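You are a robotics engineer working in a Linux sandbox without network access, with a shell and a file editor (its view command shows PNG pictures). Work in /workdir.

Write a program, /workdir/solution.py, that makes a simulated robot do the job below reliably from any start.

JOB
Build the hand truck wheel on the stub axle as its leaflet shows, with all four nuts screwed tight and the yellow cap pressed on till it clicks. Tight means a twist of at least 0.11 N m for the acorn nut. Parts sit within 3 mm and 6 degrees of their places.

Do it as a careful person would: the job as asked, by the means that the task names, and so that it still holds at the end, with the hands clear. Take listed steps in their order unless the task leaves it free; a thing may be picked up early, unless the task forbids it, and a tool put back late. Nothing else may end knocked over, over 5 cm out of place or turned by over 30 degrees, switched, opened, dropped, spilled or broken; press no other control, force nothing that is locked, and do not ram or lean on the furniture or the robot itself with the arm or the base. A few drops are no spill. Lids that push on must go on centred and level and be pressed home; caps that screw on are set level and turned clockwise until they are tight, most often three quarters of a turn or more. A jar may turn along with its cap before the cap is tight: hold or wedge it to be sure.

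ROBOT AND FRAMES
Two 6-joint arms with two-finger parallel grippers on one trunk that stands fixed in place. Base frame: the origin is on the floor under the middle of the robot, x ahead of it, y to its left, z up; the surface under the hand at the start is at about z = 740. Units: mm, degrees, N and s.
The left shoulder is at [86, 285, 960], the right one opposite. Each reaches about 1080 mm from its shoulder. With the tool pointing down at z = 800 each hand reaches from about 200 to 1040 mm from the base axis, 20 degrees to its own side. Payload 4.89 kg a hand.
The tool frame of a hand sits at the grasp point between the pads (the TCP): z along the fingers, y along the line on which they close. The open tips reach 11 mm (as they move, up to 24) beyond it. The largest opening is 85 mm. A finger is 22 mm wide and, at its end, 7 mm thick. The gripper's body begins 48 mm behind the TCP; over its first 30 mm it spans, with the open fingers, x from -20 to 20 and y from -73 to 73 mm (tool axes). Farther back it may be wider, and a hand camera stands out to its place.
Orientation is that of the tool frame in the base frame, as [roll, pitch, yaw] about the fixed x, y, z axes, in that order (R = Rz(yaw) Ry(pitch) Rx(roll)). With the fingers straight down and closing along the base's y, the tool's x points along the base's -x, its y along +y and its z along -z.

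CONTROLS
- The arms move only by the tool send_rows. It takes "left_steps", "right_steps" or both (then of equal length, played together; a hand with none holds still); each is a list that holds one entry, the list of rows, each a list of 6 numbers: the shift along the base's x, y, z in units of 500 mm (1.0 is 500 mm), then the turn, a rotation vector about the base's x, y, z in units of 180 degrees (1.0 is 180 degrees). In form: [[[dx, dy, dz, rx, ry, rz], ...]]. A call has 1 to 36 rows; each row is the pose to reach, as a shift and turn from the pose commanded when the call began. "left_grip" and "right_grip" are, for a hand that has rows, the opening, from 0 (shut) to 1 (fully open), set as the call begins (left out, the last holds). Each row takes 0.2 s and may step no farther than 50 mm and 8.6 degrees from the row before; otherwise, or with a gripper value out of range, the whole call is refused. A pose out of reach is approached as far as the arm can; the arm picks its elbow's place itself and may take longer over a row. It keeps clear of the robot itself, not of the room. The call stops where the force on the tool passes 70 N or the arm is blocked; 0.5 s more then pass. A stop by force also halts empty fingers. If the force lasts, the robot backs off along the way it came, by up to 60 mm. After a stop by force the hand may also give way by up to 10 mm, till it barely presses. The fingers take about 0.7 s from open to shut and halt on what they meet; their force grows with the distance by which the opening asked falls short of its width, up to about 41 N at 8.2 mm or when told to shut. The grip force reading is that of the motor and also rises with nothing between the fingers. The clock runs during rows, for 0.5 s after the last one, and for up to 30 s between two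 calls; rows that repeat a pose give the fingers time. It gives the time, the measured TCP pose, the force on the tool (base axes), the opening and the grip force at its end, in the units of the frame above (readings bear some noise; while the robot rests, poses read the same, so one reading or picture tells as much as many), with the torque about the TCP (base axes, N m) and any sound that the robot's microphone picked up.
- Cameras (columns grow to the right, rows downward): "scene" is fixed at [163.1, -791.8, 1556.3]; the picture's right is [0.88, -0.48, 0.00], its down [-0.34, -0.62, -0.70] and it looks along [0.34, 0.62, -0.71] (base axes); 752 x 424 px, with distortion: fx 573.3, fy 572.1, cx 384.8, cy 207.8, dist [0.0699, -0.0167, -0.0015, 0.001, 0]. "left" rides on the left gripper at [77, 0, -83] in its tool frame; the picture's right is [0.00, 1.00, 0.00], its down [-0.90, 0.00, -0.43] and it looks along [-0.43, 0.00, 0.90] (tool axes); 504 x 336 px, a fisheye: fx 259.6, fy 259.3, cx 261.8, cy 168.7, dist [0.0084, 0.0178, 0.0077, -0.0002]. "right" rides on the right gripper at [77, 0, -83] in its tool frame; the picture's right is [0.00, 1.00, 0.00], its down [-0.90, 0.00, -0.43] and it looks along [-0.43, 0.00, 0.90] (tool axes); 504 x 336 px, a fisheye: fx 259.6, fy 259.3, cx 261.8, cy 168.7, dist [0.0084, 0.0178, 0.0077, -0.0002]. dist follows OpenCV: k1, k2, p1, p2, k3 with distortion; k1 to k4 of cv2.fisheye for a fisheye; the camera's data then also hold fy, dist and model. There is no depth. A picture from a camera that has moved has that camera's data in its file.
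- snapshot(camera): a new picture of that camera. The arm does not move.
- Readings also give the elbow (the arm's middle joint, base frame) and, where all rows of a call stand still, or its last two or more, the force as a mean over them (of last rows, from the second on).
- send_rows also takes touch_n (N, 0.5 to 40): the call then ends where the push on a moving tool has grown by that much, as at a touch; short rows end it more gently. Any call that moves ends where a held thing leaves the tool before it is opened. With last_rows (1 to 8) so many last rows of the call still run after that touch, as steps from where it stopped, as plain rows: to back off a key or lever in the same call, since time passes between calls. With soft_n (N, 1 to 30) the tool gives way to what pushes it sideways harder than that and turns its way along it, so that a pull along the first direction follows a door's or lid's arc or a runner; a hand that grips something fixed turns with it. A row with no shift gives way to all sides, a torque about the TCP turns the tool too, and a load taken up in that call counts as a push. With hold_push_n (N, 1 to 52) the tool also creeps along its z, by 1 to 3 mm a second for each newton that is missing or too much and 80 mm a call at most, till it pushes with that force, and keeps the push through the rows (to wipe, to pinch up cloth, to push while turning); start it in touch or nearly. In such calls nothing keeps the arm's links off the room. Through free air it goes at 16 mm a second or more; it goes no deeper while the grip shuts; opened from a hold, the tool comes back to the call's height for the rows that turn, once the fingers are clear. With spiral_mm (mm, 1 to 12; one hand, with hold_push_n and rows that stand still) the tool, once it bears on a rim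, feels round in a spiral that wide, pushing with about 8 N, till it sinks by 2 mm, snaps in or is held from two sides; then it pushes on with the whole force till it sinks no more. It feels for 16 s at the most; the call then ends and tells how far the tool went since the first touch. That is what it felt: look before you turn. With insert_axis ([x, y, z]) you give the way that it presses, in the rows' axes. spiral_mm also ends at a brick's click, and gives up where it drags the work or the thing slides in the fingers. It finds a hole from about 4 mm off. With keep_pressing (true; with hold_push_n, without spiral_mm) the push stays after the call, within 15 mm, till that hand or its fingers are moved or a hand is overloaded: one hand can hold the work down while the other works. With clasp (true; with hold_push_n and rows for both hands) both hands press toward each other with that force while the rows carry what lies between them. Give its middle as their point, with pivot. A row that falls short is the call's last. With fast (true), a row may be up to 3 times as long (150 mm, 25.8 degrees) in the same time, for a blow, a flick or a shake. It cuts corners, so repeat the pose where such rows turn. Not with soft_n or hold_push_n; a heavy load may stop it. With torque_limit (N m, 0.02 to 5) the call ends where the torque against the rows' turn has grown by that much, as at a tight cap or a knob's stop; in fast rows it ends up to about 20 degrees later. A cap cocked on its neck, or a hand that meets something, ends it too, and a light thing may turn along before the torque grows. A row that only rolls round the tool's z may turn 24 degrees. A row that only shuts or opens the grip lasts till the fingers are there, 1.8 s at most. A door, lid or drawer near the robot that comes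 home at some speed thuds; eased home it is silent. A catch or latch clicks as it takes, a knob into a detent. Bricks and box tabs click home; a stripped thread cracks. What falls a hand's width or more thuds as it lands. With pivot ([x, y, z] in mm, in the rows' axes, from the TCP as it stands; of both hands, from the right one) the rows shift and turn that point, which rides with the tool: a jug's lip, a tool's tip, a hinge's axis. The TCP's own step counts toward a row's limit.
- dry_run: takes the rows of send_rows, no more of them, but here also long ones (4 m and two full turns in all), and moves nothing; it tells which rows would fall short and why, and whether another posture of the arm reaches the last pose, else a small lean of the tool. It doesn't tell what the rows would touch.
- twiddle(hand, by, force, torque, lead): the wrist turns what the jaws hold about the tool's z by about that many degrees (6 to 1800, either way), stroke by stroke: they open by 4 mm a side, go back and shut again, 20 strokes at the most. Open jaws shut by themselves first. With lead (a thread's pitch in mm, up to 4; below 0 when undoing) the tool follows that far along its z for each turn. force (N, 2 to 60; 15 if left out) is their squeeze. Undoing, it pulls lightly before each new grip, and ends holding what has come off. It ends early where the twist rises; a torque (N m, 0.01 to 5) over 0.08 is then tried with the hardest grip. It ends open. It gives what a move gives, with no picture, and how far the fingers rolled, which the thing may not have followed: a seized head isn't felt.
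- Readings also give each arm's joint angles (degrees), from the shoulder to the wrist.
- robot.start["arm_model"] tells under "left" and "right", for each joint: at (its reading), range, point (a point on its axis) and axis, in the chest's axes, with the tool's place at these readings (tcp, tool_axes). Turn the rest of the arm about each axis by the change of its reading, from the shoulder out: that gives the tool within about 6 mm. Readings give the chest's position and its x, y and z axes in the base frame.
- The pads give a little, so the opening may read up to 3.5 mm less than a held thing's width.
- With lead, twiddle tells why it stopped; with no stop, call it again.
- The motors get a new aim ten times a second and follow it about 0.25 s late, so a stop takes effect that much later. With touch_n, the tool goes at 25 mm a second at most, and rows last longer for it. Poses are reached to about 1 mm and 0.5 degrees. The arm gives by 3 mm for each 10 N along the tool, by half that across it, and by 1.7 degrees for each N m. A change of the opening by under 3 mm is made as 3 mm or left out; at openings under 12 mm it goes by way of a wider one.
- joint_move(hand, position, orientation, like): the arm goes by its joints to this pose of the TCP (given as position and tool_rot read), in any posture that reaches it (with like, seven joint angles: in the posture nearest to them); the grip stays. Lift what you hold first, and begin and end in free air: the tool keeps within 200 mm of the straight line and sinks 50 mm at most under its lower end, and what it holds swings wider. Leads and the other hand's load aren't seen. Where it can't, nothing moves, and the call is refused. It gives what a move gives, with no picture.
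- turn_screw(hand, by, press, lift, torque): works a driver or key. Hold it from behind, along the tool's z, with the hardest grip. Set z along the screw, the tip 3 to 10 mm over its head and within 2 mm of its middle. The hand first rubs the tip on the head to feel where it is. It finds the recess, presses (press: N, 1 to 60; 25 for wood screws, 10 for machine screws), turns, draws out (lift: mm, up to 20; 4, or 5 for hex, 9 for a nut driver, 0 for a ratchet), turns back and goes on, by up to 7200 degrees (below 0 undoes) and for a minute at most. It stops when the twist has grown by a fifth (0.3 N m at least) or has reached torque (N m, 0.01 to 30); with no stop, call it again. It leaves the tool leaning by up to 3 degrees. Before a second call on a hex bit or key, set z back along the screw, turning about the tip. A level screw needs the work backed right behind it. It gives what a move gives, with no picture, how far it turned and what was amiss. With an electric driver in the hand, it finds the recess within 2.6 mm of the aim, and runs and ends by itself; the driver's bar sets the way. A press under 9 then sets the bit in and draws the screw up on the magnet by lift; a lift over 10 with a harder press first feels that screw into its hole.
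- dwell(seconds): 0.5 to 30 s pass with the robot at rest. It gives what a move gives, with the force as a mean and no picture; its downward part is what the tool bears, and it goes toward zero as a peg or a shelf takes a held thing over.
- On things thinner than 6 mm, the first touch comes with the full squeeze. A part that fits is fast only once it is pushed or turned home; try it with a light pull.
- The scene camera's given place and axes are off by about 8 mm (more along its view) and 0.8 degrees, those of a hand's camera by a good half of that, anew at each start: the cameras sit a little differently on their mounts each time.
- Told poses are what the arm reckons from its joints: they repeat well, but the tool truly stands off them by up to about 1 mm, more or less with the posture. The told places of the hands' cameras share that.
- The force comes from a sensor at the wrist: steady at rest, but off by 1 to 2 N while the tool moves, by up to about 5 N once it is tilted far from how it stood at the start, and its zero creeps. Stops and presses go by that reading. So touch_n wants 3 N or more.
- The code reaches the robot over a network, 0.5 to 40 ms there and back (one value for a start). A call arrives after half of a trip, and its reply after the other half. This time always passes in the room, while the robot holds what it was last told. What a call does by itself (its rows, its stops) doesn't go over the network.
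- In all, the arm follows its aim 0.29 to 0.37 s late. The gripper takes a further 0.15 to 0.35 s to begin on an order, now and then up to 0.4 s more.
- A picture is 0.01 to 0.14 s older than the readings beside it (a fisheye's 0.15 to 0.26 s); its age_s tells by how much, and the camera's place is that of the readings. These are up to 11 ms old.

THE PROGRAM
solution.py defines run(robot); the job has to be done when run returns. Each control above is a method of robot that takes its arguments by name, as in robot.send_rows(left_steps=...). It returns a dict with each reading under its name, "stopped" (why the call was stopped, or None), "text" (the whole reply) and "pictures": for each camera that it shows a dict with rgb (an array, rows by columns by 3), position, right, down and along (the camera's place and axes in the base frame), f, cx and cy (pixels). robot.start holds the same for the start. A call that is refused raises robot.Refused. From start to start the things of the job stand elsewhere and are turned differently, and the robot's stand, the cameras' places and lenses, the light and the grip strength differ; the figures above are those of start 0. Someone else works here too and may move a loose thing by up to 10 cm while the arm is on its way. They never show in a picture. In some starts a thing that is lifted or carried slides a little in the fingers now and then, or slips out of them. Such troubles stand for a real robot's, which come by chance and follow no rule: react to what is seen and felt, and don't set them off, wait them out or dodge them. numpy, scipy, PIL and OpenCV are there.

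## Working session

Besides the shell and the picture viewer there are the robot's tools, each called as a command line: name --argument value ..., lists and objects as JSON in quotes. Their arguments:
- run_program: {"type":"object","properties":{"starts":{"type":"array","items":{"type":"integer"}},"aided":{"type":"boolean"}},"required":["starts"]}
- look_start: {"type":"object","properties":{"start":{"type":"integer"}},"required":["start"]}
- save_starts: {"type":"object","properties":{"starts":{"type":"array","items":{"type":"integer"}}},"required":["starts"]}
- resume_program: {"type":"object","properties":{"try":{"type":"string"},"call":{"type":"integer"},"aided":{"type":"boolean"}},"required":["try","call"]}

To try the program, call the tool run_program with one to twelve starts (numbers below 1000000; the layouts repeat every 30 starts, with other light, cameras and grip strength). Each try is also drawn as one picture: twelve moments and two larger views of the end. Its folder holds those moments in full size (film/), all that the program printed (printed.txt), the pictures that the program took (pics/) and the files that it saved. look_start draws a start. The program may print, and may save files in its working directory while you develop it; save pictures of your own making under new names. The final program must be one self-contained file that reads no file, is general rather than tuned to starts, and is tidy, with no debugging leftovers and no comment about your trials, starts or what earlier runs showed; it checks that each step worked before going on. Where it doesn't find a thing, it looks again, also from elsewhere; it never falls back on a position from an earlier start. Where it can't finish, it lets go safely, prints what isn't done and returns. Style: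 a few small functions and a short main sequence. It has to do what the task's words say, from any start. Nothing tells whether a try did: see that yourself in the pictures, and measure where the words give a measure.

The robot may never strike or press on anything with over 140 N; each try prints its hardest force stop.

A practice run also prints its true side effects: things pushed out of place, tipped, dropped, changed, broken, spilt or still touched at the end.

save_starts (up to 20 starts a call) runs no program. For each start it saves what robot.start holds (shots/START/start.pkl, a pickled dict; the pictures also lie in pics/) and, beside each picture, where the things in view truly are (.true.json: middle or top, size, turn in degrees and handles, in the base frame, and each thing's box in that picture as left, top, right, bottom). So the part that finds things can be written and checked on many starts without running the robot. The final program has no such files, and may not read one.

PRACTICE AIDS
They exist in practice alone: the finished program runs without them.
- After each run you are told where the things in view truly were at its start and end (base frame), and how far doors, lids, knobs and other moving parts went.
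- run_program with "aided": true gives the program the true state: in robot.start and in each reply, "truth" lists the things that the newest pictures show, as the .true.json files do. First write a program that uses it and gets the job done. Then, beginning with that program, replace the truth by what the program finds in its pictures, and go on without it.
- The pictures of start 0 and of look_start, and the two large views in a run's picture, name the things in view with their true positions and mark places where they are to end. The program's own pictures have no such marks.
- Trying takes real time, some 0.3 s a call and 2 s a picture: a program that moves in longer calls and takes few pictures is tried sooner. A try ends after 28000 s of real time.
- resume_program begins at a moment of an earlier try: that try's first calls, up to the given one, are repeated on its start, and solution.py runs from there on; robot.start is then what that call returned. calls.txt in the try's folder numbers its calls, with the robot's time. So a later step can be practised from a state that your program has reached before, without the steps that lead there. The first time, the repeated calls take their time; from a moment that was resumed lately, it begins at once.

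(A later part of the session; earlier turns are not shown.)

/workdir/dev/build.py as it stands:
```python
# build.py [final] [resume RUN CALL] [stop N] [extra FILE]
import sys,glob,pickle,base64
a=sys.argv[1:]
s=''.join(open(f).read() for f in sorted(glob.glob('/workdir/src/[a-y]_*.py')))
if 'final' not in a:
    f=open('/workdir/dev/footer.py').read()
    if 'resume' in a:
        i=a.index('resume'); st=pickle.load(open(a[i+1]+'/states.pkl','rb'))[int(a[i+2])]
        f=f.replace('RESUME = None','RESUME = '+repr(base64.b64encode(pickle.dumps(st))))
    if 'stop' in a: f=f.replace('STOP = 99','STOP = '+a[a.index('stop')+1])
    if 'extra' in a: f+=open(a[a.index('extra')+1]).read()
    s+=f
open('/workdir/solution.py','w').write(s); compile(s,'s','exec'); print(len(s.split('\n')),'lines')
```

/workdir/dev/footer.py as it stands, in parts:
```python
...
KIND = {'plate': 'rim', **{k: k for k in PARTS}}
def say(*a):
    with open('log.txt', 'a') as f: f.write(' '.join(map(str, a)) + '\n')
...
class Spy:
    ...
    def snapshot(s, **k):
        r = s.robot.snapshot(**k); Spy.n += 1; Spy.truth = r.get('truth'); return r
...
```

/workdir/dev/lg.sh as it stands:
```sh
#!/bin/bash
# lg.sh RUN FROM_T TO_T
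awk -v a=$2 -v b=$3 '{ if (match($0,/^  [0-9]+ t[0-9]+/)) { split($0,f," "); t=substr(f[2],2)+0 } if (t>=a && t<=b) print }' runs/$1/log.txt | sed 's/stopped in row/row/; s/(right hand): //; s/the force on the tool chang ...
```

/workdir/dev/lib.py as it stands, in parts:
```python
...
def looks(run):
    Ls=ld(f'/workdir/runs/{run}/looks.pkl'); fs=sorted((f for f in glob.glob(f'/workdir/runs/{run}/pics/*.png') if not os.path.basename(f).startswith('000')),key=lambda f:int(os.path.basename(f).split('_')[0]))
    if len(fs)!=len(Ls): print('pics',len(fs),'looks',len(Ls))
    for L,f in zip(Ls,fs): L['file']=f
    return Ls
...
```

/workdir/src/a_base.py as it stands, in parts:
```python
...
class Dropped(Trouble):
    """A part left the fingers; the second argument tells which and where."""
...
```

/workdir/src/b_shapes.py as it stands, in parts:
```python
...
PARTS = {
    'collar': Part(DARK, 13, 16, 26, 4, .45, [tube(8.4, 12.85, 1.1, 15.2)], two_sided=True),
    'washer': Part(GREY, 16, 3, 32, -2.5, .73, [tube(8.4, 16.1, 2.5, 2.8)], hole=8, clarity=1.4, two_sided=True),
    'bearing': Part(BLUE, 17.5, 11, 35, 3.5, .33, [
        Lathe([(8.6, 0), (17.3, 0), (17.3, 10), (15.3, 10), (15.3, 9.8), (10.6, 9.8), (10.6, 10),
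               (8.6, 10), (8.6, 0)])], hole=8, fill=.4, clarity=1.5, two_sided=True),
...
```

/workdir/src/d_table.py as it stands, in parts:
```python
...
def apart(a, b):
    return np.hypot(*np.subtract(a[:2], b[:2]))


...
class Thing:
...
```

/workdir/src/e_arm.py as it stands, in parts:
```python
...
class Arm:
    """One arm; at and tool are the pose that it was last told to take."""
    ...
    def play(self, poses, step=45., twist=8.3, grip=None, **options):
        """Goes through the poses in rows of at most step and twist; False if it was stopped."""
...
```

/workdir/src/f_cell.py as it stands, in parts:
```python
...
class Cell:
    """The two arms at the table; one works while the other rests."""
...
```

run_program --starts '[115,116,117,118,119,120,121,122,123,124,125,126]' --aided true

```text
start 115: the program ran to its end; ended at 1171 s after 758 calls; force stops 0; side effects: none; picture: runs/041_start115/film.png
truly, at the start (base frame, mm): axle collar middle [842.0, -342.0, 748.0], turned 77.0 degrees; axle washer middle [780.0, -178.0, 755.0], turned -90.0 degrees; ball bearing middle [706.0, -12.0, 745.0], turned 167.0 degrees; wheel hub middle [491.0, -181.0, 766.0], turned 120.0 degrees; spacer sleeve middle [656.0, -206.0, 752.0], turned -78.0 degrees; ball bearing middle [797.0, -457.0, 745.0], turned -119.0 degrees; foam tire middle [553.0, 208.0, 766.0], turned 105.0 degrees; rim plate middle [589.0, -446.0, 746.0], turned -167.0 degrees; axle washer middle [777.0, -237.0, 755.0], turned -89.0 degrees; acorn nut middle [609.0, 414.0, 747.0], turned -173.0 degrees; acorn nut middle [768.0, 278.0, 747.0], turned -24.0 degrees; acorn nut middle [785.0, 216.0, 747.0], turned -57.0 degrees; acorn nut middle [579.0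, 465.0, 747.0], turned 104.0 degrees; axle cap middle [638.0, -270.0, 751.0], turned -100.0 degrees; wheel leaflet middle [940.0, -22.0, 873.0], turned -92.0 degrees
truly, at the end (base frame, mm): wheel hub middle [614.0, 0.0, 799.0], turned 92.0 degrees; foam tire middle [613.0, -1.0, 795.0], turned 48.0 degrees; rim plate middle [614.0, 0.0, 813.0], turned -88.0 degrees; axle washer middle [615.0, 0.0, 821.0], turned -19.0 degrees; acorn nut middle [586.0, 26.0, 821.0], turned 137.0 degrees; acorn nut middle [588.0, -28.0, 821.0], turned -13.0 degrees; acorn nut middle [640.0, 28.0, 821.0], turned -13.0 degrees; acorn nut middle [642.0, -26.0, 821.0], turned -74.0 degrees; axle cap middle [615.0, 0.0, 834.0], turned -35.0 degrees
[77] the fingers missed the collar
[645] the nut slipped out of the fingers
[855] the nut slipped out of the fingers
[1114] the cap slipped out of the fingers
[1171] The wheel is built.

start 116: the program ran to its end; ended at 1205 s after 778 calls; force stops 0; side effects: none; picture: runs/041_start116/film.png
truly, at the start (base frame, mm): axle collar middle [746.0, 6.0, 748.0], turned -44.0 degrees; axle washer middle [830.0, -328.0, 755.0], turned -90.0 degrees; ball bearing middle [564.0, -381.0, 745.0], turned 85.0 degrees; wheel hub middle [544.0, -209.0, 766.0], turned -161.0 degrees; spacer sleeve middle [706.0, -255.0, 752.0], turned 148.0 degrees; ball bearing middle [783.0, -480.0, 745.0], turned -105.0 degrees; foam tire middle [520.0, 78.0, 766.0], turned 165.0 degrees; rim plate middle [501.0, -511.0, 746.0], turned -24.0 degrees; axle washer middle [828.0, -397.0, 755.0], turned -85.0 degrees; acorn nut middle [892.0, 272.0, 747.0], turned -89.0 degrees; acorn nut middle [676.0, 186.0, 747.0], turned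 -38.0 degrees; acorn nut middle [857.0, 46.0, 747.0], turned 132.0 degrees; acorn nut middle [728.0, 187.0, 747.0], turned -79.0 degrees; axle cap middle [746.0, -578.0, 751.0], turned 97.0 degrees
truly, at the end (base frame, mm): axle washer middle [665.0, -150.0, 821.0], turned -29.0 degrees; wheel hub middle [665.0, -149.0, 799.0], turned 179.0 degrees; ball bearing middle [665.0, -150.0, 814.0], turned -61.0 degrees; foam tire middle [665.0, -149.0, 795.0], turned 163.0 degrees; rim plate middle [665.0, -150.0, 813.0], turned -2.0 degrees; acorn nut middle [638.0, -175.0, 821.0], turned -104.0 degrees; acorn nut middle [691.0, -177.0, 821.0], turned 163.0 degrees; acorn nut middle [693.0, -123.0, 821.0], turned 164.0 degrees; acorn nut middle [639.0, -122.0, 821.0], turned -135.0 degrees; axle cap middle [665.0, -150.0, 834.0], turned 126.0 degrees
[86] the collar slipped out of the fingers
[215] the bearing slipped out of the fingers
[588] the nut slipped out of the fingers
[1135] the cap slipped out of the fingers
[1205] The wheel is built.

start 117: the program ran to its end; ended at 1038 s after 656 calls; force stops 0; side effects: none; picture: runs/041_start117/film.png
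truly, at the start (base frame, mm): axle collar middle [801.0, -301.0, 748.0], turned -129.0 degrees; axle washer middle [730.0, -228.0, 755.0], turned -90.0 degrees; ball bearing middle [550.0, -251.0, 745.0], turned -86.0 degrees; wheel hub middle [428.0, -145.0, 766.0], turned 78.0 degrees; spacer sleeve middle [702.0, -141.0, 752.0], turned 104.0 degrees; ball bearing middle [720.0, -399.0, 745.0], turned -13.0 degrees; foam tire middle [454.0, 172.0, 766.0], turned 172.0 degrees; rim plate middle [390.0, -420.0, 746.0], turned 22.0 degrees; axle washer middle [730.0, -292.0, 755.0], turned -90.0 degrees; acorn nut middle [669.0, 459.0, 747.0], turned 62.0 degrees; acorn nut middle [507.0, 383.0, 747.0], turned -10.0 degrees; acorn nut middle [673.0, 172.0, 747.0], turned -11.0 degrees; acorn nut middle [677.0, 40.0, 747.0], turned -16.0 degrees; axle cap middle [522.0, -347.0, 751.0], turned 23.0 degrees; wheel leaflet middle [836.0, 42.0, 873.0], turned -89.0 degrees
truly, at the end (base frame, mm): wheel hub middle [565.0, -49.0, 799.0], turned 88.0 degrees; foam tire middle [564.0, -50.0, 795.0], turned -113.0 degrees; rim plate middle [565.0, -50.0, 813.0], turned 88.0 degrees; axle washer middle [565.0, -50.0, 821.0], turned -88.0 degrees; acorn nut middle [591.0, -77.0, 821.0], turned -48.0 degrees; acorn nut middle [539.0, -21.0, 821.0], turned -166.0 degrees; acorn nut middle [538.0, -75.0, 821.0], turned -134.0 degrees; acorn nut middle [593.0, -23.0, 821.0], turned 16.0 degrees; axle cap middle [565.0, -50.0, 834.0], turned 11.0 degrees
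[277] the fingers met something over the tire
[1038] The wheel is built.

start 118: the program ran to its end; ended at 1150 s after 703 calls; force stops 0; side effects: none; picture: runs/041_start118/film.png
truly, at the start (base frame, mm): axle collar middle [381.0, -318.0, 748.0], turned 39.0 degrees; axle washer middle [727.0, -277.0, 755.0], turned -89.0 degrees; ball bearing middle [579.0, -247.0, 745.0], turned 170.0 degrees; wheel hub middle [422.0, -198.0, 766.0], turned 20.0 degrees; spacer sleeve middle [669.0, -173.0, 752.0], turned -21.0 degrees; ball bearing middle [414.0, -394.0, 745.0], turned -74.0 degrees; foam tire middle [625.0, 128.0, 766.0], turned 96.0 degrees; rim plate middle [782.0, -498.0, 746.0], turned -127.0 degrees; axle washer middle [730.0, -342.0, 755.0], turned -90.0 degrees; acorn nut middle [317.0, 121.0, 747.0], turned -132.0 degrees; acorn nut middle [446.0, 213.0, 747.0], turned -143.0 degrees; acorn nut middle [529.0, 346.0, 747.0], turned -130.0 degrees; acorn nut middle [715.0, -135.0, 747.0], turned 63.0 degrees; axle cap middle [676.0, -241.0, 751.0], turned 16.0 degrees; wheel leaflet middle [877.0, -54.0, 873.0], turned -86.0 degrees
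truly, at the end (base frame, mm): axle collar middle [565.0, -99.0, 762.0], turned 32.0 degrees; axle washer middle [565.0, -100.0, 771.0], turned -18.0 degrees; ball bearing middle [565.0, -100.0, 778.0], turned 175.0 degrees; wheel hub middle [566.0, -99.0, 799.0], turned 0.0 degrees; spacer sleeve middle [565.0, -100.0, 796.0], turned -47.0 degrees; ball bearing middle [565.0, -100.0, 814.0], turned -60.0 degrees; foam tire middle [566.0, -99.0, 795.0], turned 96.0 degrees; rim plate middle [565.0, -99.0, 813.0], turned -91.0 degrees; axle washer middle [565.0, -100.0, 821.0], turned -23.0 degrees; acorn nut middle [539.0, -72.0, 821.0], turned -134.0 degrees; acorn nut middle [539.0, -126.0, 821.0], turned -134.0 degrees; acorn nut middle [592.0, -126.0, 821.0], turned -17.0 degrees; acorn nut middle [593.0, -73.0, 821.0], turned -134.0 degrees; axle cap middle [565.0, -100.0, 834.0], turned 44.0 degrees
[1150] The wheel is built.

start 119: the program ran to its end; ended at 1267 s after 783 calls; force stops 0; side effects: none; picture: runs/041_start119/film.png
truly, at the start (base frame, mm): axle collar middle [521.0, -166.0, 748.0], turned -104.0 degrees; axle washer middle [780.0, -328.0, 755.0], turned -90.0 degrees; ball bearing middle [378.0, -249.0, 745.0], turned 97.0 degrees; wheel hub middle [599.0, -324.0, 766.0], turned -63.0 degrees; spacer sleeve middle [412.0, -129.0, 752.0], turned 168.0 degrees; ball bearing middle [737.0, -498.0, 745.0], turned -146.0 degrees; foam tire middle [467.0, 51.0, 766.0], turned -9.0 degrees; rim plate middle [525.0, -535.0, 746.0], turned -83.0 degrees; axle washer middle [776.0, -397.0, 755.0], turned -95.0 degrees; acorn nut middle [858.0, 213.0, 747.0], turned 47.0 degrees; acorn nut middle [808.0, 235.0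, 747.0], turned -109.0 degrees; acorn nut middle [647.0, 26.0, 747.0], turned 128.0 degrees; acorn nut middle [565.0, 253.0, 747.0], turned -121.0 degrees; axle cap middle [922.0, -376.0, 751.0], turned -162.0 degrees
truly, at the end (base frame, mm): axle washer middle [615.0, -150.0, 821.0], turned -41.0 degrees; ball bearing middle [615.0, -150.0, 814.0], turned 120.0 degrees; wheel hub middle [616.0, -150.0, 799.0], turned -90.0 degrees; foam tire middle [615.0, -150.0, 795.0], turned -10.0 degrees; rim plate middle [616.0, -150.0, 813.0], turned 0.0 degrees; acorn nut middle [643.0, -177.0, 821.0], turned -152.0 degrees; acorn nut middle [589.0, -123.0, 821.0], turned -13.0 degrees; acorn nut middle [643.0, -123.0, 821.0], turned 46.0 degrees; acorn nut middle [589.0, -177.0, 821.0], turned -131.0 degrees; axle cap middle [615.0, -150.0, 834.0], turned -150.0 degrees; filter cover middle [590.0, 760.0, 773.0], turned -90.0 degrees
[343] the nut slipped out of the fingers
[399] the nut slipped out of the fingers
[1267] The wheel is built.

start 120: the program ran to its end; ended at 1052 s after 647 calls; force stops 0; side effects: none; picture: runs/041_start120/film.png
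truly, at the start (base frame, mm): axle collar middle [702.0, -16.0, 748.0], turned 174.0 degrees; axle washer middle [730.0, -278.0, 755.0], turned -90.0 degrees; ball bearing middle [695.0, -86.0, 745.0], turned -16.0 degrees; wheel hub middle [365.0, -105.0, 766.0], turned 107.0 degrees; spacer sleeve middle [604.0, -504.0, 752.0], turned 86.0 degrees; ball bearing middle [875.0, -421.0, 745.0], turned 177.0 degrees; foam tire middle [651.0, 138.0, 766.0], turned -107.0 degrees; rim plate middle [433.0, -301.0, 746.0], turned 69.0 degrees; axle washer middle [730.0, -342.0, 755.0], turned -90.0 degrees; acorn nut middle [532.0, 345.0, 747.0], turned -119.0 degrees; acorn nut middle [647.0, 422.0, 747.0], turned -18.0 degrees; acorn nut middle [362.0, 109.0, 747.0], turned 2.0 degrees; acorn nut middle [773.0, 322.0, 747.0], turned -59.0 degrees; axle cap middle [595.0, -384.0, 751.0], turned -178.0 degrees; wheel leaflet middle [896.0, -114.0, 873.0], turned -88.0 degrees; filter cover middle [540.0, 810.0, 773.0], turned -90.0 degrees
truly, at the end (base frame, mm): wheel hub middle [565.0, -101.0, 799.0], turned 90.0 degrees; ball bearing middle [565.0, -100.0, 814.0], turned -120.0 degrees; foam tire middle [565.0, -99.0, 795.0], turned -110.0 degrees; rim plate middle [565.0, -100.0, 813.0], turned 90.0 degrees; axle washer middle [565.0, -100.0, 821.0], turned -21.0 degrees; acorn nut middle [538.0, -128.0, 821.0], turned -131.0 degrees; acorn nut middle [592.0, -127.0, 821.0], turned -15.0 degrees; acorn nut middle [592.0, -74.0, 821.0], turned -82.0 degrees; acorn nut middle [538.0, -74.0, 821.0], turned -15.0 degrees; axle cap middle [565.0, -100.0, 834.0], turned -147.0 degrees
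[253] the tire slipped out of the fingers
[1052] The wheel is built.

start 121: the program ran to its end; ended at 1192 s after 783 calls; force stops 0; side effects: none; picture: runs/041_start121/film.png
truly, at the start (base frame, mm): axle collar middle [442.0, -138.0, 748.0], turned -161.0 degrees; axle washer middle [775.0, -225.0, 755.0], turned -89.0 degrees; ball bearing middle [735.0, -91.0, 745.0], turned 113.0 degrees; wheel hub middle [408.0, -273.0, 766.0], turned -84.0 degrees; spacer sleeve middle [536.0, -77.0, 752.0], turned 79.0 degrees; ball bearing middle [710.0, -403.0, 745.0], turned 110.0 degrees; foam tire middle [473.0, 216.0, 766.0], turned 127.0 degrees; rim plate middle [629.0, -521.0, 746.0], turned -161.0 degrees; axle washer middle [780.0, -292.0, 755.0], turned -90.0 degrees; acorn nut middle [676.0, 230.0, 747.0], turned 22.0 degrees; acorn nut middle [755.0, 62.0, 747.0], turned 119.0 degrees; acorn nut middle [704.0, 287.0, 747.0], turned 159.0 degrees; acorn nut middle [704.0, 25.0, 747.0], turned 121.0 degrees; axle cap middle [723.0, -201.0, 751.0], turned -157.0 degrees
truly, at the end (base frame, mm): axle collar middle [615.0, -50.0, 762.0], turned -163.0 degrees; axle washer middle [615.0, -50.0, 771.0], turned -41.0 degrees; ball bearing middle [615.0, -50.0, 778.0], turned 114.0 degrees; wheel hub middle [615.0, -49.0, 799.0], turned -91.0 degrees; spacer sleeve middle [615.0, -50.0, 796.0], turned 65.0 degrees; ball bearing middle [615.0, -50.0, 814.0], turned 59.0 degrees; foam tire middle [615.0, -50.0, 795.0], turned 126.0 degrees; rim plate middle [615.0, -49.0, 813.0], turned -91.0 degrees; axle washer middle [615.0, -50.0, 821.0], turned -45.0 degrees; acorn nut middle [587.0, -75.0, 821.0], turned -136.0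 degrees; acorn nut middle [643.0, -23.0, 821.0], turned 42.0 degrees; acorn nut middle [589.0, -21.0, 821.0], turned -78.0 degrees; acorn nut middle [641.0, -76.0, 821.0], turned -137.0 degrees; axle cap middle [615.0, -50.0, 834.0], turned -121.0 degrees
[176] the nut slipped out of the fingers
[236] the fingers missed the nut
[336] the bearing slipped out of the fingers
[374] the bearing slipped out of the fingers
[1192] The wheel is built.

start 122: the program ran to its end; ended at 1054 s after 660 calls; force stops 0; side effects: none; picture: runs/041_start122/film.png
truly, at the start (base frame, mm): axle collar middle [599.0, -276.0, 748.0], turned 15.0 degrees; axle washer middle [880.0, -378.0, 755.0], turned -90.0 degrees; ball bearing middle [815.0, -318.0, 745.0], turned 140.0 degrees; wheel hub middle [607.0, -405.0, 766.0], turned 0.0 degrees; spacer sleeve middle [622.0, -575.0, 752.0], turned 148.0 degrees; ball bearing middle [956.0, -500.0, 745.0], turned 15.0 degrees; foam tire middle [516.0, -95.0, 766.0], turned 25.0 degrees; rim plate middle [809.0, -590.0, 746.0], turned -137.0 degrees; axle washer middle [876.0, -450.0, 755.0], turned -89.0 degrees; acorn nut middle [866.0, 85.0, 747.0], turned -110.0 degrees; acorn nut middle [501.0, 94.0, 747.0], turned -16.0 degrees; acorn nut middle [869.0, 226.0, 747.0], turned 169.0 degrees; acorn nut middle [731.0, 181.0, 747.0], turned -102.0 degrees; axle cap middle [1042.0, -518.0, 751.0], turned 20.0 degrees
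truly, at the end (base frame, mm): axle washer middle [715.0, -200.0, 821.0], turned -18.0 degrees; wheel hub middle [715.0, -199.0, 799.0], turned 0.0 degrees; foam tire middle [715.0, -199.0, 795.0], turned -51.0 degrees; rim plate middle [716.0, -199.0, 813.0], turned 180.0 degrees; acorn nut middle [688.0, -172.0, 821.0], turned -104.0 degrees; acorn nut middle [742.0, -226.0, 821.0], turned -74.0 degrees; acorn nut middle [689.0, -226.0, 821.0], turned -162.0 degrees; axle cap middle [715.0, -200.0, 834.0], turned 52.0 degrees
[1054] The wheel is built.

start 123: the program ran to its end; ended at 1140 s after 680 calls; force stops 0; side effects: none; picture: runs/041_start123/film.png
truly, at the start (base frame, mm): axle collar middle [358.0, -427.0, 748.0], turned 57.0 degrees; axle washer middle [730.0, -328.0, 755.0], turned -90.0 degrees; ball bearing middle [461.0, -365.0, 745.0], turned 61.0 degrees; wheel hub middle [680.0, -99.0, 766.0], turned -25.0 degrees; spacer sleeve middle [603.0, -326.0, 752.0], turned -102.0 degrees; ball bearing middle [703.0, -226.0, 745.0], turned 75.0 degrees; foam tire middle [502.0, 134.0, 766.0], turned 71.0 degrees; rim plate middle [561.0, -549.0, 746.0], turned 94.0 degrees; axle washer middle [730.0, -392.0, 755.0], turned -90.0 degrees; acorn nut middle [570.0, 344.0, 747.0], turned -176.0 degrees; acorn nut middle [696.0, 138.0, 747.0], turned -29.0 degrees; acorn nut middle [676.0, 265.0, 747.0], turned 46.0 degrees; acorn nut middle [581.0, 299.0, 747.0], turned -124.0 degrees; axle cap middle [450.0, -180.0, 751.0], turned 23.0 degrees; wheel leaflet middle [891.0, -208.0, 873.0], turned -88.0 degrees
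truly, at the end (base frame, mm): axle washer middle [565.0, -150.0, 771.0], turned -17.0 degrees; ball bearing middle [565.0, -150.0, 814.0], turned 119.0 degrees; wheel hub middle [566.0, -150.0, 799.0], turned -1.0 degrees; spacer sleeve middle [565.0, -150.0, 796.0], turned -67.0 degrees; ball bearing middle [565.0, -150.0, 778.0], turned 126.0 degrees; foam tire middle [565.0, -150.0, 795.0], turned -8.0 degrees; rim plate middle [566.0, -150.0, 813.0], turned 179.0 degrees; axle washer middle [565.0, -150.0, 821.0], turned -24.0 degrees; acorn nut middle [539.0, -123.0, 821.0], turned -107.0 degrees; acorn nut middle [593.0, -123.0, 821.0], turned -164.0 degrees; acorn nut middle [592.0, -177.0, 821.0], turned 15.0 degrees; acorn nut middle [538.0, -176.0, 821.0], turned 167.0 degrees; axle cap middle [565.0, -150.0, 834.0], turned 65.0 degrees; filter cover middle [540.0, 760.0, 773.0], turned -90.0 degrees
[520] the nut slipped out of the fingers
[1140] The wheel is built.

start 124: the program ran to its end; ended at 1070 s after 678 calls; force stops 0; side effects: none; picture: runs/041_start124/film.png
truly, at the start (base frame, mm): axle collar middle [725.0, -155.0, 748.0], turned -173.0 degrees; axle washer middle [780.0, -378.0, 755.0], turned -90.0 degrees; ball bearing middle [730.0, -293.0, 745.0], turned 157.0 degrees; wheel hub middle [508.0, -297.0, 766.0], turned -78.0 degrees; spacer sleeve middle [749.0, -209.0, 752.0], turned 83.0 degrees; ball bearing middle [680.0, -414.0, 745.0], turned 143.0 degrees; foam tire middle [454.0, -20.0, 766.0], turned 174.0 degrees; rim plate middle [517.0, -519.0, 746.0], turned -5.0 degrees; axle washer middle [780.0, -442.0, 755.0], turned -90.0 degrees; acorn nut middle [680.0, -95.0, 747.0],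 turned -126.0 degrees; acorn nut middle [867.0, 112.0, 747.0], turned 99.0 degrees; acorn nut middle [705.0, 121.0, 747.0], turned 68.0 degrees; acorn nut middle [550.0, 135.0, 747.0], turned 38.0 degrees; axle cap middle [642.0, -327.0, 751.0], turned -140.0 degrees
truly, at the end (base frame, mm): axle collar middle [615.0, -200.0, 762.0], turned -173.0 degrees; axle washer middle [615.0, -200.0, 821.0], turned -110.0 degrees; ball bearing middle [615.0, -200.0, 778.0], turned 150.0 degrees; wheel hub middle [616.0, -199.0, 799.0], turned -90.0 degrees; spacer sleeve middle [615.0, -200.0, 796.0], turned 67.0 degrees; ball bearing middle [615.0, -200.0, 814.0], turned 150.0 degrees; foam tire middle [616.0, -199.0, 795.0], turned 80.0 degrees; rim plate middle [616.0, -200.0, 813.0], turned -1.0 degrees; axle washer middle [615.0, -200.0, 771.0], turned -118.0 degrees; acorn nut middle [643.0, -173.0, 821.0], turned -165.0 degrees; acorn nut middle [643.0, -226.0, 821.0], turned -166.0 degrees; acorn nut middle [589.0, -226.0, 821.0], turned 166.0 degrees; acorn nut middle [589.0, -173.0, 821.0], turned -133.0 degrees; axle cap middle [615.0, -200.0, 834.0], turned 164.0 degrees
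[1070] The wheel is built.

start 125: the program ran to its end; ended at 1105 s after 706 calls; force stops 0; side effects: none; picture: runs/041_start125/film.png
truly, at the start (base frame, mm): axle collar middle [435.0, -79.0, 748.0], turned -43.0 degrees; axle washer middle [730.0, -278.0, 755.0], turned -90.0 degrees; ball bearing middle [735.0, -145.0, 745.0], turned -15.0 degrees; wheel hub middle [403.0, -243.0, 766.0], turned -129.0 degrees; spacer sleeve middle [528.0, -426.0, 752.0], turned -7.0 degrees; ball bearing middle [741.0, -476.0, 745.0], turned -108.0 degrees; foam tire middle [584.0, 151.0, 766.0], turned -146.0 degrees; rim plate middle [477.0, -564.0, 746.0], turned 100.0 degrees; axle washer middle [728.0, -333.0, 755.0], turned -93.0 degrees; acorn nut middle [386.0, -14.0, 747.0], turned -88.0 degrees; acorn nut middle [392.0, 325.0, 747.0], turned 159.0 degrees; acorn nut middle [647.0, 333.0, 747.0], turned -39.0 degrees; acorn nut middle [802.0, 297.0, 747.0], turned -56.0 degrees; axle cap middle [634.0, -312.0, 751.0], turned 168.0 degrees; wheel leaflet middle [895.0, -179.0, 873.0], turned -92.0 degrees
truly, at the end (base frame, mm): axle washer middle [565.0, -100.0, 821.0], turned -88.0 degrees; wheel hub middle [566.0, -100.0, 799.0], turned -90.0 degrees; ball bearing middle [565.0, -100.0, 814.0], turned -60.0 degrees; foam tire middle [565.0, -100.0, 795.0], turned 142.0 degrees; rim plate middle [566.0, -100.0, 813.0], turned -180.0 degrees; acorn nut middle [593.0, -73.0, 821.0], turned -133.0 degrees; acorn nut middle [539.0, -73.0, 821.0], turned -15.0 degrees; acorn nut middle [539.0, -127.0, 821.0], turned -134.0 degrees; acorn nut middle [593.0, -127.0, 821.0], turned -107.0 degrees; axle cap middle [565.0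, -100.0, 834.0], turned 150.0 degrees; filter cover middle [540.0, 810.0, 773.0], turned -90.0 degrees
[843] no nut found
[1106] The wheel is built.

start 126: the program ran to its end; ended at 1052 s after 646 calls; force stops 0; side effects: none; picture: runs/041_start126/film.png
truly, at the start (base frame, mm): axle collar middle [738.0, -163.0, 748.0], turned 140.0 degrees; axle washer middle [780.0, -328.0, 755.0], turned -90.0 degrees; ball bearing middle [600.0, -243.0, 745.0], turned -100.0 degrees; wheel hub middle [462.0, -235.0, 766.0], turned 93.0 degrees; spacer sleeve middle [661.0, -233.0, 752.0], turned 118.0 degrees; ball bearing middle [794.0, -562.0, 745.0], turned -72.0 degrees; foam tire middle [659.0, 17.0, 766.0], turned -59.0 degrees; rim plate middle [649.0, -370.0, 746.0], turned -121.0 degrees; axle washer middle [775.0, -389.0, 755.0], turned -94.0 degrees; acorn nut middle [422.0, -71.0, 747.0], turned -148.0 degrees; acorn nut middle [853.0, 288.0, 747.0], turned -170.0 degrees; acorn nut middle [936.0, 187.0, 747.0], turned -103.0 degrees; acorn nut middle [587.0, 185.0, 747.0], turned 4.0 degrees; axle cap middle [700.0, -491.0, 751.0], turned 122.0 degrees
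truly, at the end (base frame, mm): axle washer middle [615.0, -150.0, 821.0], turned -21.0 degrees; wheel hub middle [616.0, -150.0, 799.0], turned 89.0 degrees; ball bearing middle [615.0, -150.0, 814.0], turned -2.0 degrees; foam tire middle [615.0, -148.0, 795.0], turned -90.0 degrees; rim plate middle [615.0, -150.0, 813.0], turned -91.0 degrees; acorn nut middle [643.0, -123.0, 821.0], turned 107.0 degrees; acorn nut middle [589.0, -122.0, 821.0], turned -75.0 degrees; acorn nut middle [642.0, -177.0, 821.0], turned -17.0 degrees; acorn nut middle [588.0, -176.0, 821.0], turned -135.0 degrees; axle cap middle [615.0, -150.0, 834.0], turned 156.0 degrees; filter cover middle [590.0, 760.0, 773.0], turned -90.0 degrees
[1052] The wheel is built.
```

```bash
cd /workdir; bash dev/lg.sh 041_start115 60 90 170 | grep -v 'look_at.spin'; echo; bash dev/lg.sh 041_start117 260 300 170 | grep -v 'look_at.spin'; echo;  bash dev/lg.sh 041_start121 222 250 170 | grep -v 'look_at.spin'; echo; bash dev/lg.sh 041_start125 780 860 170 | grep -v 'look_at.spin\|go.travel\|screw_down\|tighten'
```

```text
  65 t64 l go.travel 17 {'fast': True} p[ 449.8  519.7 1099.7] F[ 0.  -0.3 -0.3] Tz0.01 gap85.2 q[-34, -15, 109, 94, 90, -34]   
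  67 t68 r go.travel 15 {'fast': True, 'grip': 85} p[ 841.4 -342.4  824.6] F[0.6 0.4 0.5] Tz-0.01 gap85.2 q[-4, 49, 67, 116, 90, -4]   
 MEASURE #70 merit 24.1 clarity 1.40 collar c[ 842.38 -342.1   747.62] tilt 0.0 yaw -0.7 dir -180 | err [ 0.38 -0.1  -0.38] true tilt 0 yaw 77.0
 FIT recognise #70 moved [-0.09 -0.07  0.  ] turned [0.   0.   0.11] len 528 sharp 1.47 collar c[ 842.29 -342.17  748.  ] tilt 0.0 yaw -0.6 dir -180 | err [ 0.29 -0.17  0
TAKE collar [ 842.29 -342.17  748.  ] aside=False
  72 t72 r go.travel 5 {'fast': True, 'grip': 45} p[ 842.6 -342.2  793.5] F[0.7 0.4 0. ] Tz-0.01 gap45.3 q[-4, 51, 67, 119, 90, -94]   
  73 t74 r close_on.lower 7 {'touch_n': 6} p[ 842.7 -342.5  768.1] F[0.7 0.3 0.6] Tz0.02 gap45.3 q[-4, 53, 68, 121, 90, -94]   
  74 t76 r close_on.grip 1 {'grip': 0} p[ 842.7 -342.5  768.1] F[0.7 0.4 1. ] Tz0.02 gap0.0 q[-4, 53, 68, 121, 90, -94]   
  75 t77 r close_on.grip 1 {'grip': 45} p[ 842.7 -342.5  768.1] F[0.6 0.3 0.6] Tz0.02 gap45.6 q[-4, 53, 68, 121, 90, -94]   
!!! the fingers missed the collar
EXAMINE collar [ 787.25 -258.51  751.  ] 0.37 for collar
  77 t79 r go.travel 2  p[ 842.4 -342.5  818.9] F[-0.2  0.6 -0.9] Tz-0.02 gap45.6 q[-4, 50, 67, 116, 90, -94]   
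  78 t81 r go.travel 7 {'fast': True, 'grip': 85} p[ 786.9 -258.9  824.8] F[ 0.7  0.2 -0.2] Tz0.03 gap85.2 q[2, 44, 77, 121, 90, -133]   
 MEASURE #81 merit 3.9 clarity 0.62 collar c[ 790.97 -263.7   768.87] tilt 97.7 yaw 50.0 dir -6 | err [25.97 45.3  20.87] true tilt 0 yaw 87.0
EXAMINE collar [ 765.25 -310.51  751.  ] 0.91 for collar
  83 t86 r go.travel 9 {'fast': True, 'grip': 85} p[ 765.4 -310.6  824.3] F[0.6 0.7 0. ] Tz0.0 gap85.2 q[-2, 40, 84, 124, 90, 43]   
 MEASURE #86 merit 28.3 clarity 1.51 collar c[ 765.46 -309.63  748.25] tilt 0.0 yaw -0.8 dir -180 | err [ 0.46 -0.63  0.25] true tilt 0 yaw 87.0
 FIT recognise #86 moved [ 0.07 -0.    0.  ] turned [ 0.    0.   -0.08] len 529 sharp 1.53 collar c[ 765.53 -309.63  748.  ] tilt 0.0 yaw -0.9 dir -180 | err [ 0.53 -0.63
TAKE collar [ 765.53 -309.63  748.  ] aside=False
  88 t90 r go.travel 5 {'fast': True, 'grip': 45} p[ 765.9 -309.3  792.9] F[0.3 0.7 0.1] Tz0.01 gap45.3 q[-2, 43, 84, 127, 90, -61]   

  200 t262 r sink.lower 14 {'touch_n': 7} p[565.1 -51.  842.9] F[1.2 1.4 5. ] Tz0.02 gap33.7 q[24, 29, 100, 129, 90, 24]   
  201 t264 r mount.grip 1 {'grip': 44} p[565.1 -51.  842.9] F[0.2 0.6 0.7] Tz0.02 gap44.9 q[24, 29, 100, 129, 90, 24]   
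  203 t264 r go.travel 1  p[564.3 -51.3 876. ] F[-0.2  0.  -0.1] Tz0.0 gap44.9 q[24, 26, 98, 124, 90, 24]   
  204 t266 r go.travel 5 {'fast': True, 'grip': 85} p[565.1 -50.5 876.3] F[-0.3  0.1  0. ] Tz0.01 gap84.7 q[24, 26, 98, 124, 90, 24]   
 FIT match #205 moved [0.52 0.56 0.  ] turned [0. 0. 0.] len 316 sharp 2.33 (([565.28, -50.25, 773.  ]), (-0.0), ([566.0, -50.0, 799.0], 0.0))
 WHEEL #205 True [565.28 -50.25 740.  ] yaw -0.0 ([566.0, -50.0, 799.0], 0.0)
 FIT height_over_seat #205 moved [0.67 0.26 2.82] turned [-0.06 -3.97  0.01] len 846 sharp 1.65 bearing c[565.05 -50.55 816.31] tilt 4.0 yaw -0.0 dir -1 | err [ 0.05 -0.5
==== make_room () call 205 t266 nut[ 555. -251.]1.00 tire[459. 177.]0.97 rim[ 389. -419.]0.94 nut[507. 385.]0.93 nut[669. 461.]0.90 nut[671. 173.]0.89 collar[931. 483.]0.
==== mount (Step(kind='tire', seat=29, entry=66, ledge=68, drive=0.0, stud=None),) call 205 t266 nut[ 555. -251.]1.00 tire[459. 177.]0.97 rim[ 389. -419.]0.94 nut[507. 38
EXAMINE tire [458.76 177.19 751.  ] 0.97 for tire
  207 t270 r go.travel 10 {'fast': True, 'grip': 85} p[458.6 177.2 902.9] F[0.2 0.2 0. ] Tz0.01 gap84.7 q[46, 36, 78, 114, 90, 91]   
 MEASURE #210 merit 79.7 clarity 1.89 tire c[454.34 170.95 766.17] tilt 0.0 yaw -0.0 dir -180 | err [ 0.34 -1.05  0.17] true tilt 0 yaw 172.0
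 MEASURE #210 merit 79.1 clarity 1.88 tire c[454.32 170.96 766.13] tilt 0.0 yaw -3.2 dir -180 | err [ 0.32 -1.04  0.13] true tilt 0 yaw 172.0
 FIT recognise #210 moved [0.02 0.   0.  ] turned [ 0.  0. -0.] len 2374 sharp 1.88 tire c[454.35 170.95 766.  ] tilt 0.0 yaw -0.1 dir -180 | err [ 0.35 -1.05  0.  ] true
TAKE tire [454.35 170.95 766.  ] aside=False
  212 t276 r go.travel 7 {'fast': True, 'grip': 72} p[400.4 224.5 818.4] F[0.2 0.3 1.1] Tz0.03 gap72.8 q[52, 42, 80, 123, 90, 7]   
  213 t277 r close_on.lower 7 {'touch_n': 6} p[400.3 224.7 807.3] F[-0.7  0.8  2.9] Tz0.02 gap72.8 q[52, 43, 81, 124, 90, 7] row 5 TOUCH   
!!! the fingers met something over the tire
EXAMINE tire [454.35 170.95 766.  ] 0.00 for tire
  215 t279 r go.travel 1  p[400.5 224.5 829. ] F[0.5 0.4 0.4] Tz0.01 gap72.8 q[52, 42, 80, 122, 90, 7]   
  216 t281 r go.travel 9 {'fast': True, 'grip': 85} p[455.2 171.  917.6] F[0.3 0.5 0.3] Tz0.03 gap85.1 q[45, 34, 79, 113, 90, -90]   
EXAMINE tire [492.35 242.95 751.  ] 0.90 for tire
  221 t286 r go.travel 7 {'fast': True, 'grip': 85} p[491.6 243.3 903.1] F[-0.1  0.2  0.5] Tz0.03 gap85.1 q[47, 46, 61, 107, 90, -43]   
 MEASURE #224 merit 77.6 clarity 1.86 tire c[486.98 231.18 766.32] tilt 0.0 yaw -0.3 dir -180 | err [ 0.98 -0.82  0.32] true tilt 0 yaw 171.0
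 MEASURE #224 merit 77.9 clarity 1.86 tire c[486.98 231.17 766.25] tilt 0.0 yaw -2.1 dir -180 | err [ 0.98 -0.83  0.25] true tilt 0 yaw 171.0
 FIT recognise #224 moved [0.01 0.02 0.  ] turned [ 0.    0.   -0.13] len 2395 sharp 1.86 tire c[486.99 231.19 766.  ] tilt 0.0 yaw -2.2 dir -180 | err [ 0.99 -0.81  0.  
TAKE tire [486.99 231.19 766.  ] aside=False
  226 t292 r go.travel 7 {'fast': True, 'grip': 72} p[470.8 305.4 818.3] F[0.1 0.7 0.6] Tz0.01 gap72.4 q[51, 57, 53, 110, 90, 39]   
  227 t294 r close_on.lower 7 {'touch_n': 6} p[470.9 305.3 793.1] F[0.5 0.9 0.5] Tz0.03 gap72.4 q[51, 58, 54, 112, 90, 39]   
  228 t296 r close_on.grip 1 {'grip': 0} p[470.4 305.7 793.1] F[ 1.2 -0.8  0.9] Tz-0.01 gap47.3 q[51, 58, 54, 112, 90, 39]   

  166 t222 l go.travel 18 {'fast': True} p[ 449.8  520.6 1100. ] F[ 0.3 -0.8 -0.1] Tz0.0 gap27.2 q[-34, -15, 109, 94, 90, -34]   
  168 t226 r go.travel 20 {'fast': True, 'grip': 85} p[654.3 122.7 819.8] F[-0.3 -0.2  0.3] Tz0.0 gap85.2 q[33, 52, 62, 114, 90, -102]   
 MEASURE #171 merit 17.6 clarity 1.32 nut c[653.55 119.12 748.19] tilt 96.9 yaw 4.0 dir 81 | err [-1.45  0.12  1.19] true tilt 98 yaw 82.0
 FIT recognise #171 moved [-0.36 -0.17  0.  ] turned [-0.    0.    1.34] len 434 sharp 1.25 nut c[653.44 118.83 747.5 ] tilt 90.0 yaw -7.9 dir 82 | err [-1.56 -0.17  0.5 
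TAKE nut [653.44 118.83 747.5 ] aside=True
  173 t231 r go.travel 7 {'fast': True, 'grip': 32} p[651.6 107.1 793.6] F[0.6 0.4 0.3] Tz0.04 gap32.0 q[26, 48, 84, 146, 69, -54]   
  174 t233 r close_on.lower 8 {'touch_n': 6} p[651.7 107.2 765.3] F[-0.1  0.5  0.3] Tz0.0 gap32.0 q[26, 50, 84, 149, 70, -54]   
  175 t235 r close_on.grip 1 {'grip': 0} p[651.7 107.1 765.7] F[0.2 0.5 1. ] Tz0.01 gap0.0 q[26, 50, 84, 149, 70, -54]   
  176 t236 r close_on.grip 1 {'grip': 32} p[651.7 107.1 765.6] F[ 0.6  0.3 -0.3] Tz0.04 gap32.0 q[26, 50, 84, 149, 70, -54]   
!!! the fingers missed the nut
EXAMINE nut [651.24  23.72 753.5 ] 0.20 for nut
  178 t238 r go.travel 2  p[651.8 107.  828.6] F[ 0.3 -0.1 -0.4] Tz0.01 gap32.0 q[26, 44, 83, 142, 70, -54]   
  179 t240 r go.travel 8 {'fast': True, 'grip': 85} p[651.5  24.4 822.1] F[0.2 0.  0.1] Tz0.02 gap84.8 q[26, 44, 78, 121, 90, -108]   
 MEASURE #182 merit 4.6 clarity 0.66 washer c[655.11   7.77 764.99] tilt 67.3 yaw 4.3 dir 180 | err [40.11 57.77 -6.01] true tilt 0 yaw -44.0
 MEASURE #182 merit 5.7 clarity 0.78 nut c[644.72   7.7  763.76] tilt 96.1 yaw -26.1 dir -4 | err [ 81.72 -73.3   16.76] true tilt 90 yaw 134.0
EXAMINE nut [561.24  79.72 751.  ] 0.73 for nut
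  184 t246 r go.travel 9 {'fast': True, 'grip': 85} p[561.5  79.9 819.9] F[ 0.8 -0.4  0. ] Tz0.01 gap84.8 q[34, 40, 85, 125, 90, 79]   
 MEASURE #187 merit 17.2 clarity 1.33 nut c[562.69  80.95 749.15] tilt 92.7 yaw 6.3 dir 47 | err [-0.31 -0.05  2.15] true tilt 90 yaw 134.0
 FIT recognise #187 moved [ 0.15 -0.52  0.  ] turned [ 0.    0.   -0.29] len 415 sharp 1.31 nut c[562.79  80.45 747.5 ] tilt 90.0 yaw -43.8 dir 46 | err [-0.21 -0.55  0.5
TAKE nut [562.79  80.45 747.5 ] aside=True

 MEASURE #501 merit 17.5 clarity 1.31 nut c[802.14 297.94 749.49] tilt 90.1 yaw -52.7 dir 36 | err [0.14 0.94 2.49] true tilt 90 yaw -56.0
 FIT recognise #501 moved [ 0.22 -0.71  0.  ] turned [-0.   0.  -0.3] len 432 sharp 1.26 nut c[802.32 297.28 747.5 ] tilt 90.0 yaw -54.7 dir 35 | err [0.32 0.28 0.5 ] tru
TAKE nut [802.32 297.28 747.5 ] aside=False
  504 t788 l close_on.lower 8 {'touch_n': 6} p[793.3 290.8 766. ] F[ 0.8 -1.   0.4] Tz0.07 gap31.6 q[5, 47, 92, 158, 106, 37]   
  505 t789 l close_on.grip 1 {'grip': 0} p[793.2 291.  766.8] F[ 1.3 -0.9  2.3] Tz0.08 gap13.3 q[5, 47, 92, 158, 106, 37]   
  508 t797 l put_down.lower 8 {'touch_n': 7} p[554.1 268.3 772.5] F[-1.3 -1.7 -1.8] Tz0.11 gap13.3 q[-23, 37, 121, 117, 34, 45]   
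  509 t798 l let_go.lower 5 {'touch_n': 4} p[554.4 268.1 762.8] F[-1.4 -1.7 -0.3] Tz0.13 gap13.3 q[-23, 38, 121, 118, 34, 45] row 5 (left hand): TOUCH w  
  510 t800 l let_go.grip 1 {'grip': 27} p[554.4 268.1 762.8] F[-1.5 -1.7 -0.6] Tz0.11 gap27.2 q[-23, 38, 121, 118, 34, 45]   
EXAMINE nut [554.32 249.52 751.65] 1.00 for nut
EXAMINE washer [ 730.38 -274.42  751.  ] 0.85 for nut
 MEASURE #522 merit 80.3 clarity 2.49 washer c[ 729.08 -277.98  755.78] tilt 0.0 yaw -0.0 dir -180 | err [-0.92  0.02  0.78] true tilt 0 yaw -90.0
 MEASURE #522 merit 15.5 clarity 1.18 washer c[ 734.33 -283.78  770.74] tilt 68.1 yaw -45.0 dir 133 | err [ 4.33 -5.78 15.74] true tilt 0 yaw -90.0
 MEASURE #522 merit 8.9 clarity 0.94 nut c[ 740.61 -272.55  751.29] tilt 91.4 yaw 16.0 dir 104 | err [ 143.61 -192.55  -69.71] true tilt 0 yaw -148.0
 MEASURE #522 merit 8.3 clarity 0.89 nut c[ 731.18 -286.78  750.26] tilt 84.9 yaw -42.4 dir -166 | err [ 134.18 -206.78  -70.74] true tilt 0 yaw -148.0
 MEASURE #522 merit 9.8 clarity 0.95 nut c[ 728.98 -279.86  750.56] tilt 0.0 yaw 34.5 dir -180 | err [ 131.98 -199.86  -70.44] true tilt 0 yaw -148.0
!!! no nut found
 WHEEL #547 True [563.74 -99.46 740.  ] yaw -15.1 ([564.0, -100.0, 799.0], -14.0)
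 FIT height_over_seat #547 moved [0.73 1.91 7.53] turned [-1.04  0.08  0.  ] len 222 sharp 1.19 nut c[ 583.44 -130.28  828.53] tilt 1.0 yaw -15.1 dir -94 | err [-13.56 -5
  550 t852 r lower_to_site.lower 7 {'touch_n': 6} p[ 582.7 -132.   844.1] F[ 0.1 -0.1 -0.1] Tz0.02 gap25.2 q[16, 26, 105, 131, 90, 31]   
  551 t854 r grip_on_site.grip 1 {'grip': 0} p[ 582.8 -132.3  843.9] F[ 0.3 -0.4 -0.3] Tz0.02 gap7.5 q[16, 26, 105, 131, 90, 31]   
  552 t855 r grip_on_site.grip 1 {'grip': 25} p[ 582.8 -132.3  844. ] F[ 0.2  0.1 -0.2] Tz0.02 gap24.8 q[16, 26, 105, 131, 90, 31]   
EXAMINE washer [ 732.38 -278.42  751.  ] 0.72 for nut
 MEASURE #558 merit 44.9 clarity 1.86 washer c[ 729.47 -278.11  756.81] tilt 0.0 yaw -0.0 dir -180 | err [-0.53 -0.11  1.81] true tilt 0 yaw -90.0
 MEASURE #558 merit 6.2 clarity 0.79 nut c[ 725.46 -277.64  749.7 ] tilt 89.7 yaw -88.5 dir 2 | err [ 128.46 -197.64  -71.3 ] true tilt 0 yaw -148.0
 MEASURE #558 merit 7.3 clarity 0.81 nut c[ 728.3  -277.49  751.36] tilt 0.0 yaw 31.6 dir -180 | err [ 131.3  -197.49  -69.64] true tilt 0 yaw -148.0
EXAMINE nut [632.38 313.58 751.  ] 0.44 for nut
```

```bash
cd /workdir && grep -l Traceback runs/0[2-4]*/log.txt; cat dev/t_slips.py; python3 dev/t_slips.py 2>&1 | tail -80 | cut -c1-150
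```

```text
import glob,re,pickle,numpy as np,collections
rows=[]
for f in sorted(glob.glob('/workdir/runs/0[1-9]*/log.txt')):
    try: s=pickle.load(open(f.replace('log.txt','states.pkl'),'rb')); ax=s[min(s)]['axle']
    except Exception: continue
    L=open(f).read().split('\n'); last=None; grip=None
    for l in L:
        m=re.match(r'\s+(\d+) t(\d+) [rl] (\S+) (\d+) .*?p\[([^\]]+)\]',l)
        if m:
            last=(m[3],int(m[2]),np.array(m[5].split(),float))
            if "'grip': 0}" in l: grip=last
        m=re.match(r'!!! the (.*) slipped out',l)
        if m: rows.append((m[1],f.split('/')[-2],last[0],last[1]-grip[1],round(np.hypot(*(last[2]-ax)[:2])),round(np.hypot(*(last[2]-grip[2])[:2])),round(last[2][2])))
for r in sorted(rows): print(*r)
nut 025_start72 travel 2 210 5 804
nut 026_start71 travel 2 204 0 808
nut 026_start71 travel 5 232 69 780
nut 026_start72 travel 1 171 32 823
nut 026_start72 travel 2 144 60 864
nut 026_start76 travel 2 236 9 810
nut 026_start76 travel 3 249 50 812
nut 026_start77 travel 2 241 12 808
nut 026_start77 travel 4 105 144 837
nut 026_start77 travel 27 124 131 862
nut 026_start78 travel 1 37 1 888
nut 026_start79 travel 3 145 89 860
nut 027_start82 travel 2 421 5 837
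nut 027_start83 travel 2 336 32 804
nut 027_start84 travel 3 200 164 815
nut 027_start90 travel 2 186 9 812
nut 027_start90 travel 2 200 0 804
nut 027_start90 travel 4 211 176 798
nut 028_start113 go.travel 2 94 158 869
nut 028_start94 go.travel 1 318 17 805
nut 028_start98 go.travel 3 206 13 814
nut 032_start61 go.travel 6 204 133 784
nut 034_start63 travel 2 310 115 834
nut 034_start84 travel 2 427 9 841
nut 041_start115 go.travel 2 405 24 810
nut 041_start115 go.travel 2 454 14 803
nut 041_start116 go.travel 2 87 192 869
nut 041_start119 go.travel 2 104 101 864
nut 041_start119 go.travel 2 176 14 812
nut 041_start121 go.travel 4 186 89 831
nut 041_start123 go.travel 5 332 92 803
rim 022_start61 travel 3 227 243 832
rim 024_start69 travel 2 416 47 805
rim 025_start70 travel 2 283 128 809
rim 026_start71 travel 2 247 143 816
rim 026_start72 travel 1 382 39 805
rim 026_start75 travel 1 198 0 861
rim 026_start75 travel 2 143 110 864
rim 026_start75 travel 33 265 197 788
rim 027_start82 travel 2 226 159 844
rim 027_start82 travel 2 362 22 835
rim 028_start114 go.travel 2 336 122 806
rim 028_start97 go.travel 1 295 29 805
rim 028_start97 go.travel 2 252 223 826
rim 032_start61 go.travel 3 220 250 834
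rim 034_start64 travel 1 256 77 806
sleeve 021_start42 go.travel 3 78 132 872
sleeve 021_start57 go.travel 2 81 83 873
sleeve 022_start65 travel 2 200 129 839
sleeve 024_start72 travel 1 196 14 841
sleeve 025_start71 travel 1 349 46 839
sleeve 027_start84 travel 2 112 1 836
sleeve 027_start89 travel 2 68 34 882
sleeve 027_start90 travel 3 125 281 859
sleeve 034_start64 travel 2 67 67 877
tire 020_start49 go.travel 2 91 0 900
tire 020_start49 slip_on.lower 8 73 103 876
tire 021_start30 go.travel 2 120 75 904
tire 022_start63 travel 1 197 22 862
tire 025_start69 travel 3 137 171 907
tire 025_start73 travel 1 136 2 896
tire 026_start69 travel 2 250 37 862
tire 027_start84 travel 1 200 16 873
tire 028_start114 go.travel 2 128 32 897
tire 028_start98 go.travel 2 88 77 900
tire 034_start77 travel 2 193 22 862
tire 041_start120 go.travel 2 261 45 878
upturned rim 033_start67 go.travel 2 457 39 881
washer 016_start33 go.travel 3 107 136 842
washer 024_start70 travel 1 233 59 805
washer 024_start71 travel 1 33 1 879
washer 024_start75 travel 2 94 149 855
washer 026_start72 travel 1 234 3 803
washer 026_start72 travel 1 296 1 831
washer 026_start77 travel 3 0 131 877
washer 027_start83 travel 1 69 27 871
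washer 027_start84 travel 3 202 143 804
washer 028_start95 go.travel 2 137 106 834
washer 034_start84 travel 1 216 9 832
washer 034_start84 travel 3 101 186 874
```

```bash
cd /workdir && cat > dev/x_big.py <<'EOF'


# dev only: lets go of a large part near the wheel
_rng, _move, _dropped, _cell = None, Arm.move, {}, []
_init = Cell.__init__
def init(cell, robot): _init(cell, robot); _cell.append(cell)
Cell.__init__ = init
CHANCE = dict(hub=.5, tire=1, rim=.6)
def move(arm, poses, **o):
    global _rng
    if _rng is None: _rng = np.random.default_rng(int(abs(arm.robot.start['pictures']['scene']['rgb'].sum())) + Spy.n)
    tb = _cell[0].table
    who = [f.name for f in traceback.extract_stack()]
    if not (arm.hold and who[-2] == 'travel' and 'aim' in who and len(poses) > 4 and arm.hold.kind in CHANCE and arm.hold.kind not in _dropped):
        return _move(arm, poses, **o)
    kind = arm.hold.kind; _dropped[kind] = 1
    near = [i for i, (p, R) in enumerate(poses[:-1]) if i > 1 and 15 < apart(p + R @ arm.hold.foot, tb.axle) < PARTS[kind].radius + 55]
    if not near or _rng.random() > CHANCE[kind]: return _move(arm, poses, **o)
    k = int(_rng.choice(near)) + 1
    _move(arm, poses[:k], **o)
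    hold, arm.hold = arm.hold, None
    arm.play([(arm.at, arm.tool)], grip=85)
    lost = Thing(kind, arm.at + arm.tool @ hold.foot)
    arm.robot.robot.dwell(seconds=1); Spy.n += 1
    r = arm.robot.robot.snapshot(camera='scene'); Spy.n += 1; Spy.looks.append(dict(n=Spy.n, who=['scene'], side='scene'))
    ts = [(np.round(t['centre'] - tb.axle).tolist(), t['tilt']) for t in r.get('truth') or [] if KIND.get(t['name'].split()[-1]) == kind]
    say('DROP', kind, lost.at - tb.axle, ts)
    raise Dropped(f'DROP {kind} r{apart(lost.at, tb.axle):.0f} -> {ts}', lost)
Arm.move = move
_print, _seen = print, {}
def print(*a):
    m = str(a[0]); _seen[m] = _seen.get(m, 0) + 1
    if _seen[m] <= 2: _print(*a)
    else: say('!!!', *a)
EOF
python3 dev/build.py stop 8 extra dev/x_big.py
```

```text
1652 lines
```

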